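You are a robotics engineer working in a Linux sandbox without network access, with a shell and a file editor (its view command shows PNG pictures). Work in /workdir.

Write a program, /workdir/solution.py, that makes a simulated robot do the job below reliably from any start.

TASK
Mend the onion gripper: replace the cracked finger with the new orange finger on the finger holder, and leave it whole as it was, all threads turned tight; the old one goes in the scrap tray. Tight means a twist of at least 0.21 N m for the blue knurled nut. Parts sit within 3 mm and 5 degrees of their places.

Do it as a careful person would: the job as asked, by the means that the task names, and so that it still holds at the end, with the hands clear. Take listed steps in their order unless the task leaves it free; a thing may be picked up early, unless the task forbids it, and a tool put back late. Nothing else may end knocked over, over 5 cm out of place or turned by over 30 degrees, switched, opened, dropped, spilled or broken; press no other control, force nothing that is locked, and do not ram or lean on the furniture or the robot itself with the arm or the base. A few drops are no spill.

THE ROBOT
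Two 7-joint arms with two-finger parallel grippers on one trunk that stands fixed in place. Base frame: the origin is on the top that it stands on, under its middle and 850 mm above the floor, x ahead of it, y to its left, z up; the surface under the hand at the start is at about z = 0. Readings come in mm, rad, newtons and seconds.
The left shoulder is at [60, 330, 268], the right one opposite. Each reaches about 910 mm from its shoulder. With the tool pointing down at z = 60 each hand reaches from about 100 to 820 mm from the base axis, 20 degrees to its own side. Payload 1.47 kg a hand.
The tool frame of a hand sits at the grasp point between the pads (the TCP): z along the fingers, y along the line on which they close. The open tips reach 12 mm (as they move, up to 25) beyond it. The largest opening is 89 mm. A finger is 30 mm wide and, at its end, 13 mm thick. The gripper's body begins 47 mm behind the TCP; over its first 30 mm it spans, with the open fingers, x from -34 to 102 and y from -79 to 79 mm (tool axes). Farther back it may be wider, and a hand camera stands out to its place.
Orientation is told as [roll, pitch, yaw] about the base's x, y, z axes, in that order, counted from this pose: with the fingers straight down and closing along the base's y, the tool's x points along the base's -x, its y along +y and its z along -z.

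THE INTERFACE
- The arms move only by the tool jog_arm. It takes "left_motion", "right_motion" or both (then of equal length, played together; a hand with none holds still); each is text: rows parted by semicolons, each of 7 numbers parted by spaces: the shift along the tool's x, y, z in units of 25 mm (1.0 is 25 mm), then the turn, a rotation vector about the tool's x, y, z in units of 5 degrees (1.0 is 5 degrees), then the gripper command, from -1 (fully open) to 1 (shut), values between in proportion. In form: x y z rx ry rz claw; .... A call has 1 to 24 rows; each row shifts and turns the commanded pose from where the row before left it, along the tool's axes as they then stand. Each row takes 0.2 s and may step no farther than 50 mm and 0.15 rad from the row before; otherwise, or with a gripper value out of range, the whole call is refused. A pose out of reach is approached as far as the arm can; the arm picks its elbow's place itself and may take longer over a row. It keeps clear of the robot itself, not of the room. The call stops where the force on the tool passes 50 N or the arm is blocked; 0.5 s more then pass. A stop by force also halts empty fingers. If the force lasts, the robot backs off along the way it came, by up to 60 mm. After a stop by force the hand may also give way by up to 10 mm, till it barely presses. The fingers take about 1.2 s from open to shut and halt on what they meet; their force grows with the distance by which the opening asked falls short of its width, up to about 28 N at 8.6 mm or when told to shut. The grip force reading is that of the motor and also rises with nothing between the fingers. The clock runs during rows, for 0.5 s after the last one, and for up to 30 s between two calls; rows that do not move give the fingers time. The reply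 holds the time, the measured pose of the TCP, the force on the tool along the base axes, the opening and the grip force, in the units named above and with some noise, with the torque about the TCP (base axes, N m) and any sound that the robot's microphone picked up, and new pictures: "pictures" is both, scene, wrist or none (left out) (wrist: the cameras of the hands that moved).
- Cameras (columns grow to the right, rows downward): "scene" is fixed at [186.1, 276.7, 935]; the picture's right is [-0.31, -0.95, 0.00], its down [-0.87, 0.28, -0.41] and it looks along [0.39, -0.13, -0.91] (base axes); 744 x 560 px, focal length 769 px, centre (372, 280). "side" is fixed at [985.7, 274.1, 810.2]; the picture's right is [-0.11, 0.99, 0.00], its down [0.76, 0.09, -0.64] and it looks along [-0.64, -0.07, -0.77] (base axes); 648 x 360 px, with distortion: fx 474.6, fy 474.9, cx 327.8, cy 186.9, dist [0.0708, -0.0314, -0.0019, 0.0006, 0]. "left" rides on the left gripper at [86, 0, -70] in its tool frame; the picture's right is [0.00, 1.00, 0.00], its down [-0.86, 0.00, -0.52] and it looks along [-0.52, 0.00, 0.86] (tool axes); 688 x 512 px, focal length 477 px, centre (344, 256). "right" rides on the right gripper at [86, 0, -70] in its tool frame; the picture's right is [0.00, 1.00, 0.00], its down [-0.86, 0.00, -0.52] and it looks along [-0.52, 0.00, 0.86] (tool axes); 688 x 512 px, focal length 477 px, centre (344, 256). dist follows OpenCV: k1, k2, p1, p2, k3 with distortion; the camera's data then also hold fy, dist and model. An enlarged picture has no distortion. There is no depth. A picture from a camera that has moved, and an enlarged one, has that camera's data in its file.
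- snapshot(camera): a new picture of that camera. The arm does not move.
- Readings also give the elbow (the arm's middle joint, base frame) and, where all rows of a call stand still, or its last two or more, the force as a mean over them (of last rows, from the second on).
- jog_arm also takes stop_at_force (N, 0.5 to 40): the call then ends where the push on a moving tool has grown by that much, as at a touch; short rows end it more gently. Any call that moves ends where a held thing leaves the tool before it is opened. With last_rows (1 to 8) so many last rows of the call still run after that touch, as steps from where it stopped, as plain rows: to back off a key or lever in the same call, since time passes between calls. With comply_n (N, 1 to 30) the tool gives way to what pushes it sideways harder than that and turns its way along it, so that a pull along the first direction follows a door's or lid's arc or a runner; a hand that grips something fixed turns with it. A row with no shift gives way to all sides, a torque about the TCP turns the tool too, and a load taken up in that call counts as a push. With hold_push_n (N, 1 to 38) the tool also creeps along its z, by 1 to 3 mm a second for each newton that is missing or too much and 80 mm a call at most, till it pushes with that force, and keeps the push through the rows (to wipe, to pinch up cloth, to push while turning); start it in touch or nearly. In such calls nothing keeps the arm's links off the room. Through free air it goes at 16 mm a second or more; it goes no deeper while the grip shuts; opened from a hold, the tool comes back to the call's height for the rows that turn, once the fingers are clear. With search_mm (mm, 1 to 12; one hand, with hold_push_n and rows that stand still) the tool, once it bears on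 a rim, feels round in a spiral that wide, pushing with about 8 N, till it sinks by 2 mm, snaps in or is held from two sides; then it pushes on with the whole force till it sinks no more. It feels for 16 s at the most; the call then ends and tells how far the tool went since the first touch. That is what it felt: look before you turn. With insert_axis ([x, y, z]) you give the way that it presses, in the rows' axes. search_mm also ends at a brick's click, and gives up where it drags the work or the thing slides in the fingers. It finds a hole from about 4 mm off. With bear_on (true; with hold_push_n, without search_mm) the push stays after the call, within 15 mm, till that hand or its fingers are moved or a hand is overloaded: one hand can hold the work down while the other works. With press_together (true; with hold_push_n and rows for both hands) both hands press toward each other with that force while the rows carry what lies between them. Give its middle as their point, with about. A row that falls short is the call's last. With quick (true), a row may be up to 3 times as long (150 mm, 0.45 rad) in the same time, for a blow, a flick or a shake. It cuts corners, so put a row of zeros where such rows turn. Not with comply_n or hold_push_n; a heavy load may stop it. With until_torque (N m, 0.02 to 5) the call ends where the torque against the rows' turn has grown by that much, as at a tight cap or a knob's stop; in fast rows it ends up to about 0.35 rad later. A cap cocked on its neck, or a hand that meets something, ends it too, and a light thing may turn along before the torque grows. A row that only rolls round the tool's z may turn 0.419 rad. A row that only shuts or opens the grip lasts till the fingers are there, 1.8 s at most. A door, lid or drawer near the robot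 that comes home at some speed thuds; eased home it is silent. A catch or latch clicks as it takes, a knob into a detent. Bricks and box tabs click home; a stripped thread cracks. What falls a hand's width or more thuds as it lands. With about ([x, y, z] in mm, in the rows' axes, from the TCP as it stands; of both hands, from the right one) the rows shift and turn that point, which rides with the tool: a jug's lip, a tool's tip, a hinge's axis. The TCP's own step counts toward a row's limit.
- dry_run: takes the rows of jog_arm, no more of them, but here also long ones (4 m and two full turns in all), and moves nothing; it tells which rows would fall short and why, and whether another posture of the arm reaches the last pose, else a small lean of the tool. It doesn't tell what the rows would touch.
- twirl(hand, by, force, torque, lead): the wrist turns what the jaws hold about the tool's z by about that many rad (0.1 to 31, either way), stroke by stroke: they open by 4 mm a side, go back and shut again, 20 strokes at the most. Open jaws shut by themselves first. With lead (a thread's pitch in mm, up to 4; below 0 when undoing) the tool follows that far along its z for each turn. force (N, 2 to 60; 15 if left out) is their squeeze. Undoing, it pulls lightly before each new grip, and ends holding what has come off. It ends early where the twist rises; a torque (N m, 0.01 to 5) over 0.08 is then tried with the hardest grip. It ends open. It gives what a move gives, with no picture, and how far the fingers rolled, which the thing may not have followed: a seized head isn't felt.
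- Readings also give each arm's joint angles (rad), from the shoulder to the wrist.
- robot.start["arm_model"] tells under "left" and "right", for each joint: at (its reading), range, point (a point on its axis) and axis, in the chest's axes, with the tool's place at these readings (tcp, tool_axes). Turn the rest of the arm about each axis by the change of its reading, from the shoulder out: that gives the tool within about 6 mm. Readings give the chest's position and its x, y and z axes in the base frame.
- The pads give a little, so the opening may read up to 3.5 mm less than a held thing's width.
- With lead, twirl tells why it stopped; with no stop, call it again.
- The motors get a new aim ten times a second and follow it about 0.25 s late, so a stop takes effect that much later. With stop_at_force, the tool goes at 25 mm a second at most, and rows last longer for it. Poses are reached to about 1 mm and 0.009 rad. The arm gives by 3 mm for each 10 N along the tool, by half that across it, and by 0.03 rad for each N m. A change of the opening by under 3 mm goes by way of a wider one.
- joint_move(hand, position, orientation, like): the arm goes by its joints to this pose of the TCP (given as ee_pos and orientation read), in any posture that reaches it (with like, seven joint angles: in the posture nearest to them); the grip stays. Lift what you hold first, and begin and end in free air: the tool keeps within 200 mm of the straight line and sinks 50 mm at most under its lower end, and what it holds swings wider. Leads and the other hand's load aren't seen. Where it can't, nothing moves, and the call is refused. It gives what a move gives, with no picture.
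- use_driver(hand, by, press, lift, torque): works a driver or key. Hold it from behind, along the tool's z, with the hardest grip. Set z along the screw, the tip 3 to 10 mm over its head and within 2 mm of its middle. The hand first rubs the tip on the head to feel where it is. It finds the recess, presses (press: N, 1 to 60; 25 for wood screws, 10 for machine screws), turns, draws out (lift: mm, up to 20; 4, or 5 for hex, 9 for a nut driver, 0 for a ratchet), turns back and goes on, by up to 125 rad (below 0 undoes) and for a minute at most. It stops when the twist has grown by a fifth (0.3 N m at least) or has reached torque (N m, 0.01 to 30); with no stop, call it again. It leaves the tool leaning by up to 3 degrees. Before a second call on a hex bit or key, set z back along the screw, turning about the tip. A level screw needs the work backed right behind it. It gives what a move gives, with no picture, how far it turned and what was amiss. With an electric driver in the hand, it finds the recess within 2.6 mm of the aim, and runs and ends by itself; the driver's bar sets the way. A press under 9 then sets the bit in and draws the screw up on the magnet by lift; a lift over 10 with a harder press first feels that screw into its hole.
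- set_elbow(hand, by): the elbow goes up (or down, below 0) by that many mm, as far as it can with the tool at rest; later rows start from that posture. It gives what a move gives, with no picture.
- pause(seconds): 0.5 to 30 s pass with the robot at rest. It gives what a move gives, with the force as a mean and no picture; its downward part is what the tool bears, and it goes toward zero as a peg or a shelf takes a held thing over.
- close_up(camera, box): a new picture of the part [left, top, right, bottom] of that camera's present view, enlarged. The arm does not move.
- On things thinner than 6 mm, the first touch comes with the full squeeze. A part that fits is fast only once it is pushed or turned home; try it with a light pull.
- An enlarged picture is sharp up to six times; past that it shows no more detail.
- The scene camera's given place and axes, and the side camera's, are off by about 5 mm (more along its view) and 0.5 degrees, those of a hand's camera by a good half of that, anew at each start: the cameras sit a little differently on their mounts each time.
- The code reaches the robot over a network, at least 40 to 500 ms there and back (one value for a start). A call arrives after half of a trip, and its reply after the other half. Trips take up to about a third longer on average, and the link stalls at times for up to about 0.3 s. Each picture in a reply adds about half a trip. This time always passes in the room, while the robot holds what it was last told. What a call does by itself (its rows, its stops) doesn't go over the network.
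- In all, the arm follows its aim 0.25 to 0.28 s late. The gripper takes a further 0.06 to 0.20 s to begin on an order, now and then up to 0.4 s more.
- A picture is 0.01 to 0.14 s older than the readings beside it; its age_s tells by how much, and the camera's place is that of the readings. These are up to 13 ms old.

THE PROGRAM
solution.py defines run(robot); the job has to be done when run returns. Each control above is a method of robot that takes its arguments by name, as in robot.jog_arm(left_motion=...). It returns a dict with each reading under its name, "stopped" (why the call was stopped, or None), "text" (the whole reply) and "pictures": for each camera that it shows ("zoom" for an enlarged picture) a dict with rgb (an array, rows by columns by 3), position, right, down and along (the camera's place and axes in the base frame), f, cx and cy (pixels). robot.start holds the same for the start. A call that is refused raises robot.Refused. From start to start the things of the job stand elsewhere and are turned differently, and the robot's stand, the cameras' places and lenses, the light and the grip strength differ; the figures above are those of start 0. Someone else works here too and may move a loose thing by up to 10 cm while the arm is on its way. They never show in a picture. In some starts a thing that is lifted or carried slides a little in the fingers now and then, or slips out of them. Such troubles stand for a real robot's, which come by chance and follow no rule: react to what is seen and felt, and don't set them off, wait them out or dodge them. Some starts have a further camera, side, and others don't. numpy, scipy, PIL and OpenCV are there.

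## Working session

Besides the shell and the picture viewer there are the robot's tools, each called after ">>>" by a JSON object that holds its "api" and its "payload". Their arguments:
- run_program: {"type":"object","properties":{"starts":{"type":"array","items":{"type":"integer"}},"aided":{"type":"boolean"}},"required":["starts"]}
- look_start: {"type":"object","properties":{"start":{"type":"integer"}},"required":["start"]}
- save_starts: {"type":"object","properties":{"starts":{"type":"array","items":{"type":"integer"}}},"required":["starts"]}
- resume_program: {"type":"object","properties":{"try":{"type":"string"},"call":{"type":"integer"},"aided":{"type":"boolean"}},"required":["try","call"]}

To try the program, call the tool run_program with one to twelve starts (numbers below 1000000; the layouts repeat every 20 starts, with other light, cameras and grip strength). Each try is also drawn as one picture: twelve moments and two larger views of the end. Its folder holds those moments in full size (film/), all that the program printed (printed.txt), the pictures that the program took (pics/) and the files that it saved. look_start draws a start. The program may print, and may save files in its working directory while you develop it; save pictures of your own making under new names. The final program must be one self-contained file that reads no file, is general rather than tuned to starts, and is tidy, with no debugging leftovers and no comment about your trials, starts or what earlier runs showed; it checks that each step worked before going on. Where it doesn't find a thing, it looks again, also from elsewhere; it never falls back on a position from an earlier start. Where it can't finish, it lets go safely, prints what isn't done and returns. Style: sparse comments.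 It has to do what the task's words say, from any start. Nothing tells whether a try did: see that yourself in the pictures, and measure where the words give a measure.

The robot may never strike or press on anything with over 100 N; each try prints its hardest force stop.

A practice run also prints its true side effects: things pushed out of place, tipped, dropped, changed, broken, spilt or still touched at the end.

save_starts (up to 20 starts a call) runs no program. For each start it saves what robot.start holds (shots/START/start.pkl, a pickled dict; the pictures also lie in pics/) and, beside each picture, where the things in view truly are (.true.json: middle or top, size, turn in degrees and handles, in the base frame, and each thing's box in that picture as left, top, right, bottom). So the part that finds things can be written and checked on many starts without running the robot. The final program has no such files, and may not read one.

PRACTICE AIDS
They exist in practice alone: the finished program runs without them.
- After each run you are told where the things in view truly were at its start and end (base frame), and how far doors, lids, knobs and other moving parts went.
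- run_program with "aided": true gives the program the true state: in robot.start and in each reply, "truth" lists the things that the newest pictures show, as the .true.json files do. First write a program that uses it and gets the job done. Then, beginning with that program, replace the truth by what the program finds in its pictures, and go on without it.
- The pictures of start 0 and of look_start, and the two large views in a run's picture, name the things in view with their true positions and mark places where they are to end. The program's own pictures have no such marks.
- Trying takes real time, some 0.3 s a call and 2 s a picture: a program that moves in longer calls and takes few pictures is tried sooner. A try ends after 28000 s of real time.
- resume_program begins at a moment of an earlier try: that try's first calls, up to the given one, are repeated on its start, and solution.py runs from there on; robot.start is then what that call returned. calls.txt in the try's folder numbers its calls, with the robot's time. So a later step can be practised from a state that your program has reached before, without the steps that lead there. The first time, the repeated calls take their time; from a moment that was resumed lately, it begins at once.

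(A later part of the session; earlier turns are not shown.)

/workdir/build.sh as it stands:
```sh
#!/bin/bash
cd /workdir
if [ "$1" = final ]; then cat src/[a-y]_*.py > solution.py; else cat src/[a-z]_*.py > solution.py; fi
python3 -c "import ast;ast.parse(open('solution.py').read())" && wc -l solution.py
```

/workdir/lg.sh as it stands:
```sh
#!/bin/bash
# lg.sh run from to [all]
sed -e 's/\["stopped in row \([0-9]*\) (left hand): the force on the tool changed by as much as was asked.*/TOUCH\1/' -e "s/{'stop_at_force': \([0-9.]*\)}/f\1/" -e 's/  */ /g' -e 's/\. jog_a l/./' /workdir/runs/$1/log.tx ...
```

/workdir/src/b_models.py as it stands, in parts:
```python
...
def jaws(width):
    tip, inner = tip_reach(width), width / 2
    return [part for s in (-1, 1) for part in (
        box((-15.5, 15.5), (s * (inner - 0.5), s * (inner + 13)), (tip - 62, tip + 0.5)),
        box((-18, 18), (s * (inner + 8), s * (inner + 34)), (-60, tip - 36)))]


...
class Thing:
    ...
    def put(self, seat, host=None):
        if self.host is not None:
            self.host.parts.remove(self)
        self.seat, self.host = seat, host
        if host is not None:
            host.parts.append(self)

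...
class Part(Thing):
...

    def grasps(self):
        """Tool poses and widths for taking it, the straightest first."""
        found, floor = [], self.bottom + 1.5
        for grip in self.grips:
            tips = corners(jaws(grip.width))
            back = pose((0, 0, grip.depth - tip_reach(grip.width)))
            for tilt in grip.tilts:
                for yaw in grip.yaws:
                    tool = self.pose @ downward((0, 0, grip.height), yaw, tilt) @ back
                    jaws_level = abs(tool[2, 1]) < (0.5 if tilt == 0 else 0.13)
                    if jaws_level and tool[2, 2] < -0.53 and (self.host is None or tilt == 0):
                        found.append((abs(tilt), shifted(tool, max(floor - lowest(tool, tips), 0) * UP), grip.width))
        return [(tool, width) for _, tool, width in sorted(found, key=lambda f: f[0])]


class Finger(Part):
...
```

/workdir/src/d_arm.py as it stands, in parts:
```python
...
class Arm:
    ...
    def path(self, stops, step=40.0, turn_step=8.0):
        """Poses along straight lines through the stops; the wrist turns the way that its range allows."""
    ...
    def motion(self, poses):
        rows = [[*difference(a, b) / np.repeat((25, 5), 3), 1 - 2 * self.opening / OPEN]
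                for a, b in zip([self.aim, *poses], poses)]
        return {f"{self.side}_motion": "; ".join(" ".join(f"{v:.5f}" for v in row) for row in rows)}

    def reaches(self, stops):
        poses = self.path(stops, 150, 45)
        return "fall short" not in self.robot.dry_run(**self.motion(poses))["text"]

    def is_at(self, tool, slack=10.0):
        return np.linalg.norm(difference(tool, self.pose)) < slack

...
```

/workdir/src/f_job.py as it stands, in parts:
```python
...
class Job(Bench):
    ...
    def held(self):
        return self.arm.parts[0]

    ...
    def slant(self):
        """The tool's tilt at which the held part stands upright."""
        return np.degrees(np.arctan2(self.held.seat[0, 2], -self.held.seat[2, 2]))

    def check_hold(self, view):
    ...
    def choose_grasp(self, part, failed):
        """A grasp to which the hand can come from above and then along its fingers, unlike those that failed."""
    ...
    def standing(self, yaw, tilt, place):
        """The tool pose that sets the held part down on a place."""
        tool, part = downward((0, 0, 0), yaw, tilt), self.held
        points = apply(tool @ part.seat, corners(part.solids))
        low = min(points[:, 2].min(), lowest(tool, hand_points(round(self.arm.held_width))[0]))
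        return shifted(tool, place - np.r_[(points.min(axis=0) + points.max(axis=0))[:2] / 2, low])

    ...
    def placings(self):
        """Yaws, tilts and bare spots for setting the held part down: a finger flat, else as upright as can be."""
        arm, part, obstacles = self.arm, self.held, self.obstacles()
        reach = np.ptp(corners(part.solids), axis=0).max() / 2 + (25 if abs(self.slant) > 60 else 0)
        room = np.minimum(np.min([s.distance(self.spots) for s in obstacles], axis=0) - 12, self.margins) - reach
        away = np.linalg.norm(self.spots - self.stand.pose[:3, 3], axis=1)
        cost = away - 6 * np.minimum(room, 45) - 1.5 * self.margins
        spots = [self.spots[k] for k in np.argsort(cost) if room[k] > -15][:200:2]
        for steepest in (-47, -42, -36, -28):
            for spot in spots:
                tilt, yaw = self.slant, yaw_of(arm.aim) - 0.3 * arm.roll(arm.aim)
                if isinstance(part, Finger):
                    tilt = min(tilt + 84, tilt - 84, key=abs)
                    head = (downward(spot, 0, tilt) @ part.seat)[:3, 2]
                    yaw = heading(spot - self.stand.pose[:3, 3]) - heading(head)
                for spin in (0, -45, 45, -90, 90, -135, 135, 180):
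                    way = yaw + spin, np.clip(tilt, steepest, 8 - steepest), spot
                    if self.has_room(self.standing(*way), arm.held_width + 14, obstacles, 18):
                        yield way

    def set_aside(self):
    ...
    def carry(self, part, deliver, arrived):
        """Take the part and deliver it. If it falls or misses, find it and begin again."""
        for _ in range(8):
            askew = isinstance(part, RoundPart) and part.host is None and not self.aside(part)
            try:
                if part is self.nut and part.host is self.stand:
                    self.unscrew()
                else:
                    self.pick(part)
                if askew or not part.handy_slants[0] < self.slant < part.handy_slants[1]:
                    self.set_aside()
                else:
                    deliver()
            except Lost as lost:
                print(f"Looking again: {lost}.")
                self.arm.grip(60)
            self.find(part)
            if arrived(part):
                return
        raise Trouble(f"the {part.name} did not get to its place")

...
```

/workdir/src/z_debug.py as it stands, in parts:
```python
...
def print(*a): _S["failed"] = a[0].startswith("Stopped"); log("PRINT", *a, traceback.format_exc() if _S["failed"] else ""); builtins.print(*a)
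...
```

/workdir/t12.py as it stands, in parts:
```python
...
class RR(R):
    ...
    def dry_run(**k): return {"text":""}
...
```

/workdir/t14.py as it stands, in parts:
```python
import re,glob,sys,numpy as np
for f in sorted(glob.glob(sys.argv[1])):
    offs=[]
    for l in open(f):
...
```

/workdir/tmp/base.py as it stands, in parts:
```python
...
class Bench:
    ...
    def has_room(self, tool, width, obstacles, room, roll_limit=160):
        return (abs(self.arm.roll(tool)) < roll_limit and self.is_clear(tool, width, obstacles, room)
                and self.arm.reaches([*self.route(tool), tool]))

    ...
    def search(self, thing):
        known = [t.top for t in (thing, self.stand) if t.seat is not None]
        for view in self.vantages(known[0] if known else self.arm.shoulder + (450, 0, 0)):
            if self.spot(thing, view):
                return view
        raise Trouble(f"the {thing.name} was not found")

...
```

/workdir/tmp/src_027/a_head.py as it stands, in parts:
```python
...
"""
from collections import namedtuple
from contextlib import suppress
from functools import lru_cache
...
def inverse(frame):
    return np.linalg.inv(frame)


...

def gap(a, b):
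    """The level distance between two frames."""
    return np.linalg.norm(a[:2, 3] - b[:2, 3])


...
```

```bash
cd /workdir && ./lg.sh 031_start136 95 200 200 | head -70; echo; grep -c dry: runs/031_start136/log.txt; grep dry: runs/031_start136/log.txt | cut -c20-200 | sed 's/[0-9]\+/N/g' | sort | uniq -c | sort -rn | head -5;  ./lg.sh 031_start136 1800 2000 220 | grep -v "dry:" | head -40
```

```text
 186.8 #95 . [495.6, 360.5, 174.8] [ 0.2 -0.1 20.4] F [-0.2, -0.9, 0.7] Tz 0.03 w 30.1 j6 1.5 j7 -2.063 el 401 
 190.2 #96 . [495.7, 360.4, 175.8] [ 0.1 0.1 -66. ] F [0.0, -0.1, 0.9] Tz 0.01 w 30.1 j6 1.0 j7 2.082 el 559 
 192.3 #97 . f4 [495.3, 359.9, 182.8] [ 0.1 0. -66.4] F [0.2, 0.0, -1.0] Tz -0.01 w 30.1 j6 1.0 j7 2.096 el 557 
 192.3 #97 > set_aside
 192.3 #98 check_hold share 0.75 held [-0.4 -0.0 -27.4 y156 l0.1] nut [495.2 360.3 155.4 y90 l0.1] err [0.2 0.3 0.4] true yaw -128.0 tilt 0
 197.9 #100 . [635.8, 360.3, 202.0] [ 0.3 0. -99.1] F [-0.3, -0.4, -0.2] Tz 0.0 w 30.1 j6 1.2 j7 1.056 el 500 
 197.9 #101 check_hold share 0.80 held [-0.4 -0.6 -27.0 y156 l0.1] nut [635.4 360.7 175.0 y57 l0.2] err [-0.6 0.7 0. ] true yaw -161.0 tilt 0
 197.9 #102 FORCED DROP of nut
 202.4 #103 . f4.0 [635.4, 360.4, 181.5] [ -0.2 0.1 -99. ] F [0.2, -1.2, 0.4] Tz -0.01 w 0.0 j6 1.2 j7 1.044 el 493 
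 202.4 #103 PRINT Looking again: the nut slipped out of the jaws. 
 204.3 #104 . [635.4, 360.4, 181.4] [ -0.2 0.1 -99. ] F [0.3, -0.1, 0.2] Tz 0.02 w 59.4 j6 1.2 j7 1.044 el 493 
 204.3 #104 > find nut
 206.1 #105 . [631.5, 401.3, 199.9] [ 0.1 -0.2 -82.9] F [0.5, -0.8, 0.5] Tz 0.0 w 59.4 j6 1.2 j7 1.237 el 496 
 210.3 #107 . [674.7, 361.4, 202.2] [ 0.2 0.1 -177.3] F [-0.3, 0.0, 0.5] Tz -0.01 w 59.4 j6 1.3 j7 -0.243 el 485 
 210.3 #108 measure share 0.00 False nut [634.8 360.9 0.0 y57 l0.0] err [ 56.8 -13.1 0. ] true yaw -45.0 tilt 180
 210.3 #108 > search nut
 215.6 #109 . [636.7, 451.4, 350.1] [ 0.1 0. -83.2] F [0.6, 0.2, -0.3] Tz 0.02 w 59.4 j6 1.7 j7 1.197 el 485 
 225.2 #111 . [574.5, 412.8, 199.9] [ 0.3 -0.4 -81. ] F [-0.3, 0.6, -0.4] Tz 0.0 w 59.4 j6 1.1 j7 1.236 el 525 
 229.4 #113 . [618.0, 377.6, 201.6] [ 0.2 0. -175.3] F [0.3, -0.8, -0.6] Tz 0.01 w 59.4 j6 1.2 j7 -0.232 el 519 
 229.4 #114 measure share 0.97 True nut [578.1 374.0 15.5 y58 l180.0] err [ 0.1 -0. -0.5] true yaw -45.0 tilt 180
 229.4 #114 spot share 0.97 True nut [578.1 374.0 15.5 y58 l180.0] err [ 0.1 -0. -0.5] true yaw -45.0 tilt 180
 229.4 #114 > pick nut
 236.2 #116 . [617.8, 377.4, 201.5] [ 0.3 0.1 -175.2] F [0.2, -0.2, -0.8] Tz 0.0 w 43.8 j6 1.2 j7 -0.229 el 519 
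 238.4 #117 . [614.6, 373.0, 204.5] [ 0.2 -31.8 177.7] F [-0.4, -0.6, -0.7] Tz -0.02 w 43.8 j6 2.2 j7 -0.255 el 356 
 239.7 #118 . set_e l {'hand': 'left', 'by': 300} [613.8, 372.6, 204.7] [ 0.4 -32. 177.6] F [-0.8, 0.0, -0.1] Tz -0.03 w 43.8 j6 2.2 j7 -0.26 el 358 ['left hand out of reach, approached as far as the 
 245.5 #119 . f4.0 [620.0, 371.8, 87.5] [ 0.4 -32. 177.7] F [0.5, 0.3, -0.7] Tz 0.04 w 43.8 j6 1.9 j7 -0.363 el 351 
 247.3 #120 . f4.0 [615.4, 372.0, 73.5] [ -0.4 -34.9 178. ] F [0.5, 0.8, 0.0] Tz -0.02 w 43.8 j6 1.9 j7 -0.34 el 332 
 247.3 #121 refit share 0.81 True nut [577.5 373.7 15.5 y58 l180.0] err [-0.5 -0.3 -0.5] true yaw -45.0 tilt 180
 250.6 #122 . f4.0 [596.7, 373.6, 47.8] [ -0.4 -34.9 178.1] F [-0.6, 0.8, 0.0] Tz -0.01 w 43.8 j6 1.8 j7 -0.4 el 347 
 252.3 #123 . f4.0 [588.9, 373.4, 36.1] [ -0.3 -34.8 178. ] F [-0.3, -0.1, 0.4] Tz -0.02 w 43.8 j6 1.8 j7 -0.415 el 348 
 253.6 #124 . f4.0 [586.4, 372.8, 30.4] [ -0.4 -34.9 178. ] F [-0.7, 0.6, -0.8] Tz -0.02 w 43.8 j6 1.7 j7 -0.419 el 350 
 255.5 #125 . [586.5, 372.9, 30.7] [ -0.4 -34.8 178.1] F [-0.3, 0.1, 0.6] Tz 0.01 w 29.3 j6 1.7 j7 -0.419 el 350 
 259.2 #126 . f12 [613.8, 371.8, 76.6] [ -0.4 -34.8 178. ] F [-0.3, -0.9, 0.1] Tz 0.01 w 29.3 j6 1.9 j7 -0.353 el 332 
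 259.2 #126 > set_aside
 259.2 #127 check_hold share 0.83 held [-1.2 0.2 -17.8 y-116 l145.2] nut [604.7 372.0 61.3 y58 l180.0] err [-1.3 0. -0.7] true yaw -45.0 tilt 180
 259.2 #128 dry: left hand would fall short: row 1 (row 1: joint 1 at its end (1 is at the shoulder); short by 31.0 mm and 0.017 rad; another posture of the arm reache
 259.2 #129 dry: left hand would fall short: row 1, 5, 6, 7 (row 1: joint 1 at its end (1 is at the shoulder); short by 31.0 mm and 0.017 rad; no clear posture reaches
 259.2 #130 dry: left hand would fall short: row 1, 5, 6, 7 (row 1: joint 1 at its end (1 is at the shoulder); short by 31.0 mm and 0.017 rad; no clear posture reaches
 259.2 #131 dry: left hand would fall short: row 1 (row 1: joint 1 at its end (1 is at the shoulder); short by 31.0 mm and 0.017 rad; another posture of the arm reache
 259.2 #132 dry: left hand would fall short: row 1, 5, 6, 7 (row 1: joint 1 at its end (1 is at the shoulder); short by 31.0 mm and 0.017 rad; no clear posture reaches
 259.2 #133 dry: left hand would fall short: row 1, 5, 6, 7 (row 1: joint 1 at its end (1 is at the shoulder); short by 31.0 mm and 0.017 rad; no clear posture reaches
 259.2 #134 dry: left hand would fall short: row 1 (row 1: joint 1 at its end (1 is at the shoulder); short by 31.0 mm and 0.017 rad; another posture of the arm reache
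 259.2 #135 dry: left hand would fall short: row 1, 5, 6, 7 (row 1: joint 1 at its end (1 is at the shoulder); short by 31.0 mm and 0.017 rad; no clear posture reaches
 259.2 #136 dry: left hand would fall short: row 1, 5, 6, 7 (row 1: joint 1 at its end (1 is at the shoulder); short by 31.0 mm and 0.017 rad; no clear posture reaches
 259.2 #137 dry: left hand would fall short: row 1 (row 1: joint 1 at its end (1 is at the shoulder); short by 31.0 mm and 0.017 rad; another posture of the arm reache
 259.2 #138 dry: left hand would fall short: row 1, 5, 6, 7 (row 1: joint 1 at its end (1 is at the shoulder); short by 31.0 mm and 0.017 rad; no clear posture reaches
 259.2 #139 dry: left hand would fall short: row 1, 5, 6, 7 (row 1: joint 1 at its end (1 is at the shoulder); short by 31.0 mm and 0.017 rad; no clear posture reaches
 259.2 #140 dry: left hand would fall short: row 1, 5, 6, 7 (row 1: joint 1 at its end (1 is at the shoulder); short by 31.0 mm and 0.017 rad; no clear posture reaches
 259.2 #141 dry: left hand would fall short: row 1, 5, 6, 7 (row 1: joint 1 at its end (1 is at the shoulder); short by 31.0 mm and 0.017 rad; no clear posture reaches
 259.2 #142 dry: left hand would fall short: row 1, 5, 6, 7 (row 1: joint 1 at its end (1 is at the shoulder); short by 31.0 mm and 0.017 rad; no clear posture reaches
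 259.2 #143 dry: left hand would fall short: row 1, 5, 6, 7 (row 1: joint 1 at its end (1 is at the shoulder); short by 31.0 mm and 0.017 rad; no clear posture reaches
 259.2 #144 dry: left hand would fall short: row 1 (row 1: joint 1 at its end (1 is at the shoulder); short by 31.0 mm and 0.017 rad; another posture of the arm reache
 259.2 #145 dry: left hand would fall short: row 1, 5, 6, 7 (row 1: joint 1 at its end (1 is at the shoulder); short by 31.0 mm and 0.017 rad; no clear posture reaches
 259.2 #146 dry: left hand would fall short: row 1, 5, 6, 7 (row 1: joint 1 at its end (1 is at the shoulder); short by 31.0 mm and 0.017 rad; no clear posture reaches
 259.2 #147 dry: left hand would fall short: row 1, 5, 6, 7 (row 1: joint 1 at its end (1 is at the shoulder); short by 31.0 mm and 0.017 rad; no clear posture reaches
 259.2 #148 dry: left hand would fall short: row 1, 5, 6, 7 (row 1: joint 1 at its end (1 is at the shoulder); short by 31.0 mm and 0.017 rad; no clear posture reaches
 259.2 #149 dry: left hand would fall short: row 1, 5, 6, 7 (row 1: joint 1 at its end (1 is at the shoulder); short by 31.0 mm and 0.017 rad; no clear posture reaches
 259.2 #150 dry: left hand would fall short: row 1, 5, 6, 7 (row 1: joint 1 at its end (1 is at the shoulder); short by 31.0 mm and 0.017 rad; no clear posture reaches
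 259.2 #151 dry: left hand would fall short: row 1 (row 1: joint 1 at its end (1 is at the shoulder); short by 31.0 mm and 0.017 rad; another posture of the arm reache
 259.2 #152 dry: left hand would fall short: row 1, 5, 6, 7 (row 1: joint 1 at its end (1 is at the shoulder); short by 31.0 mm and 0.017 rad; no clear posture reaches
 259.2 #153 dry: left hand would fall short: row 1, 5, 6, 7 (row 1: joint 1 at its end (1 is at the shoulder); short by 31.0 mm and 0.017 rad; no clear posture reaches
 259.2 #154 dry: left hand would fall short: row 1 (row 1: joint 1 at its end (1 is at the shoulder); short by 31.0 mm and 0.017 rad; another posture of the arm reache
 259.2 #155 dry: left hand would fall short: row 1, 5, 6, 7 (row 1: joint 1 at its end (1 is at the shoulder); short by 31.0 mm and 0.017 rad; no clear posture reaches
 259.2 #156 dry: left hand would fall short: row 1, 5, 6, 7 (row 1: joint 1 at its end (1 is at the shoulder); short by 31.0 mm and 0.017 rad; no clear posture reaches
 259.2 #157 dry: left hand would fall short: row 1, 5, 6, 7 (row 1: joint 1 at its end (1 is at the shoulder); short by 31.0 mm and 0.017 rad; no clear posture reaches
 259.2 #158 dry: left hand would fall short: row 1, 6 (row 1: joint 1 at its end (1 is at the shoulder); short by 31.0 mm and 0.017 rad; another posture of the arm rea
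 259.2 #159 dry: left hand would fall short: row 1, 5 (row 1: joint 1 at its end (1 is at the shoulder); short by 31.0 mm and 0.017 rad; another posture of the arm rea
 259.2 #160 dry: left hand would fall short: row 1 (row 1: joint 1 at its end (1 is at the shoulder); short by 31.0 mm and 0.017 rad; another posture of the arm reache
 259.2 #161 dry: left hand would fall short: row 1, 5, 6, 7 (row 1: joint 1 at its end (1 is at the shoulder); short by 31.0 mm and 0.017 rad; no clear posture reaches
 259.2 #162 dry: left hand would fall short: row 1, 5, 6, 7 (row 1: joint 1 at its end (1 is at the shoulder); short by 31.0 mm and 0.017 rad; no clear posture reaches

1735
    364 : left hand would fall short: row N (row N: joint N at its end (N is at the shoulder); short by N.N mm and N.N rad; another posture of the arm reache
    343 : left hand would fall short: row N, N, N, N (row N: joint N at its end (N is at the shoulder); short by N.N mm and N.N rad; no clear posture reaches
    297  left hand would fall short: row N, N, N, N (row N: joint N at its end (N is at the shoulder); short by N.N mm and N.N rad; no clear posture reaches
    185  left hand would fall short: row N (row N: joint N at its end (N is at the shoulder); short by N.N mm and N.N rad; another posture of the arm reaches 
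    180  left hand would fall short: row N (row N: joint N at its end (N is at the shoulder); short by N.N mm and N.N rad; another posture of the arm reache
1073.4 #1864 . f3 [613.9, 372.4, 30.8] [ -0.4 -34.9 178.1] F [-0.5, -0.8, -0.8] Tz 0.03 w 29.1 j6 1.9 j7 -0.358 el 318 TOUCH12
1075.1 #1865 . [614.0, 372.4, 30.8] [ -0.4 -34.8 178. ] F [-0.2, -0.3, -0.5] Tz 0.02 w 43.2 j6 1.9 j7 -0.358 el 318 
1077.2 #1866 . f12.0 [614.2, 372.5, 56.1] [ -0.3 -34.8 178. ] F [0.8, -0.6, 0.0] Tz 0.0 w 43.2 j6 1.9 j7 -0.36 el 326 
1078.7 #1867 . [613.9, 372.6, 56.6] [ -0.4 -34.8 178.1] F [0.2, -0.4, -0.6] Tz 0.02 w 57.3 j6 1.9 j7 -0.361 el 327 
1080.5 #1868 . [610.0, 370.6, 179.6] [ -0.6 -34.8 178. ] F [-0.9, 0.2, -0.6] Tz 0.03 w 57.3 j6 2.2 j7 -0.279 el 335 ['left hand out of reach, approached as far as the arm can: row 4 (row 4: joint 1 at its end (1 is at th
1082.7 #1869 . f4.0 [586.4, 369.6, 180.5] [ -0.1 -35.1 177.8] F [-1.2, 0.5, -0.4] Tz -0.01 w 57.3 j6 2.2 j7 -0.522 el 370 
1084.2 #1870 . [601.6, 371.0, 205.9] [ -0.2 -34.8 177.8] F [-0.4, -1.0, -0.4] Tz -0.01 w 57.3 j6 2.3 j7 -0.337 el 348 ['left hand out of reach, approached as far as the arm can: row 2 (row 2: joint 1 at its end (1 is at 
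1086.0 #1871 . set_e l {'hand': 'left', 'by': 300} [601.3, 370.5, 206.2] [ -0.1 -34.9 177.8] F [0.5, -0.2, 0.1] Tz 0.01 w 57.3 j6 2.3 j7 -0.337 el 351 ['left hand out of reach, approached as far as the arm can: row 1']
1087.7 #1872 . [601.5, 370.7, 206.0] [ -0.1 -34.9 177.8] F [0.5, 0.1, 0.9] Tz 0.0 w 88.9 j6 2.3 j7 -0.337 el 351 
1091.7 #1873 . [604.0, 461.4, 350.1] [ 0.1 -0.3 -81.4] F [0.7, -0.2, 0.9] Tz -0.01 w 88.9 j6 1.9 j7 0.932 el 438 
1091.7 #1874 TRUTH []
1098.1 #1875 . [602.3, 295.8, 349.9] [ 0.2 0.1 95.7] F [0.8, 0.5, 0.6] Tz -0.01 w 88.9 j6 1.7 j7 -1.833 el 494 
1099.4 #1876 . [602.3, 281.3, 349.9] [ 0.1 0.1 80. ] F [0.4, 0.3, -0.3] Tz 0.04 w 88.9 j6 1.7 j7 -2.066 el 493 
1099.4 #1877 TRUTH []
```

View /workdir/runs/031_start136/film.png

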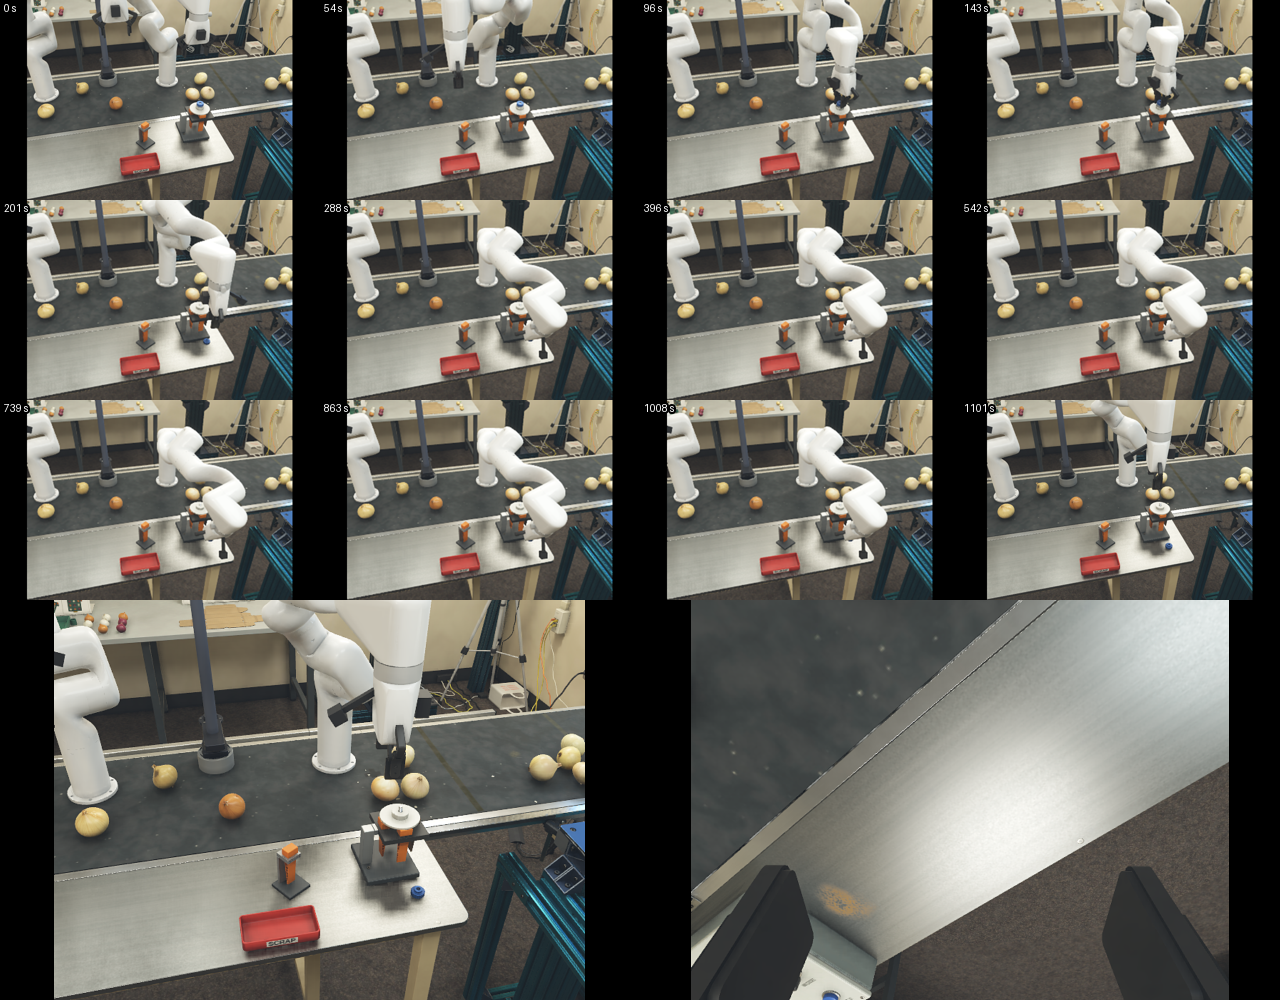

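```bash
cd /workdir && grep -h "dry:" runs/031_start13*/log.txt | sed 's/.*dry: //' | sed 's/[0-9]\+\(\.[0-9]\+\)\?/N/g' | sed 's/\(N, \)\+N/N../' | cut -c1-90 | sort | uniq -c | sort -rn | head -12; grep -c "out of reach" runs/031_start13*/log.txt; grep -h "out of reach" runs/031_start13*/log.txt | grep -v set_e | cut -c1-20,130-330 | head -20
```

```text
   1006 left hand would fall short: row N.. (row N: joint N at its end (N is at the shoulder); sho
    729 left hand would fall short: row N (row N: joint N at its end (N is at the shoulder); short
     18 left hand would fall short: row N.. (row N: the arm would meet the other arm; short by N m
      3 left hand would fall short: row N.. (row N: the arm is stretched; short by N mm and N rad;
runs/031_start130/log.txt:1
runs/031_start131/log.txt:1
runs/031_start132/log.txt:1
runs/031_start133/log.txt:1
runs/031_start134/log.txt:5
runs/031_start135/log.txt:1
runs/031_start136/log.txt:4
runs/031_start137/log.txt:1
runs/031_start138/log.txt:3
runs/031_start139/log.txt:5
1080.5 #1868     . j['left hand out of reach, approached as far as the arm can: row 4 (row 4: joint 1 at its end (1 is at the shoulder); short']
1084.2 #1870     . j8 ['left hand out of reach, approached as far as the arm can: row 2 (row 2: joint 1 at its end (1 is at the shoulder); short']
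```

```bash
cd /workdir && python3 - <<'EOF'
def sub(path, old, new):
    s = open(path).read()
    assert s.count(old) == 1, (path, old, s.count(old))
    open(path, "w").write(s.replace(old, new))

sub("src/a_head.py", "from collections import namedtuple\n", "import re\nfrom collections import namedtuple\n")
sub("src/d_arm.py", '''    def reaches(self, stops):
        poses = self.path(stops, 150, 45)
        return "fall short" not in self.robot.dry_run(**self.motion(poses))["text"]
''', '''    def reaches(self, stops):
        """Whether the arm can go from the first stop through the others."""
        text = self.robot.dry_run(**self.motion(self.path(stops, 150, 45)))["text"]
        short = re.search(r"fall short\\D*([\\d, ]*\\d)", text)
        return not short or max(map(int, short[1].split(","))) <= len(self.path(stops[:1], 150, 45))
''')
sub("src/a_head.py", '''def gap(a, b):''', '''def slant_of(seat):
    """The tool's tilt at which a part with this seat in the jaws stands upright."""
    return np.degrees(np.arctan2(seat[0, 2], -seat[2, 2]))


def gap(a, b):''')
sub("src/b_models.py", '''    def grasps(self):
        """Tool poses''', '''    def is_handy(self, seat):
        """Whether it can be fitted when it sits so in the jaws."""
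        return self.handy_slants[0] < slant_of(seat) < self.handy_slants[1]

    def grasps(self):
        """Tool poses''')
sub("src/f_job.py", '''        """The tool's tilt at which the held part stands upright."""
        return np.degrees(np.arctan2(self.held.seat[0, 2], -self.held.seat[2, 2]))
''', '''        return slant_of(self.held.seat)
''')
sub("src/f_job.py", '''                if askew or not part.handy_slants[0] < self.slant < part.handy_slants[1]:''',
 '''                if askew or not part.is_handy(part.seat):''')
sub("src/f_job.py", '''                    if self.has_room(self.standing(*way), arm.held_width + 14, obstacles, 18):
                        yield way
''', '''                    tool = self.standing(*way)
                    if self.has_room(tool, arm.held_width + 14, obstacles, 18) and self.can_retake(tool @ part.seat):
                        yield way

    def can_retake(self, frame):
        """Whether the held part, if it is a finger and is laid in this pose, can be taken again by its head."""
        if not isinstance(self.held, Finger):
            return True
        twin = Finger("finger")
        twin.put(frame)
        try:
            return twin.is_handy(inverse(self.choose_grasp(twin, [])[0]) @ frame)
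        except Trouble:
            return False
''')
EOF
grep -h "dry:" runs/031_start13[09]/log.txt | head -3; grep -h "dry:" runs/0[12]*/log.txt | sed 's/.*dry: //' | sed 's/[0-9]\+\(\.[0-9]\+\)\?/N/g' | sed 's/\(N, \)\+N/N../' | cut -c1-50 | sort | uniq -c | sort -rn | head; python3 - <<'EOF'
import re
for t in ["left hand would fall short: row 1, 5, 6, 7 (row 1: joint", "left hand would fall short: row 1 (row 1: joint", "all fine"]:
    m = re.search(r"fall short\D*([\d, ]*\d)", t); print(m and m[1])
EOF
grep -h "dry:" runs/0[123]*/log.txt | sed 's/.*dry: //' | grep -o "row [0-9, ]*(" | awk -F, '{print NF}' | sort -n | uniq -c
```

```text
 371.3 #206    dry: left hand would fall short: row 4, 5, 6 (row 4: the arm is stretched; short by 7.0 mm and 0.262 rad; no clear posture reaches the last pose from here)
 371.3 #207    dry: left hand would fall short: row 4, 5, 6 (row 4: the arm is stretched; short by 3.0 mm and 0.14 rad; no clear posture reaches the last pose from here)
 371.3 #208    dry: left hand would fall short: row 5, 6 (row 5: the arm is stretched; short by 7.0 mm and 0.576 rad; no clear posture reaches the last pose from here; it
    114 left hand would fall short: row N.. (row N: the ar
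     47 left hand would fall short: row N (row N: the arm 
     20 left hand would fall short: row N.. (row N: joint 
      3 left hand would fall short: row N (row N: joint N 
1, 5, 6, 7
1
None
    779 1
    222 2
    183 3
    734 4
      8 5
     14 6
```

```bash
cd /workdir && ./build.sh final && awk 'length>120{print FILENAME": "FNR": "length}' solution.py; cp solution.py tmp/base.py; sed -i 's/^DROP = .*/DROP = 0.4/' src/z_debug.py; ./build.sh
```

```text
1337 solution.py
1448 solution.py
```

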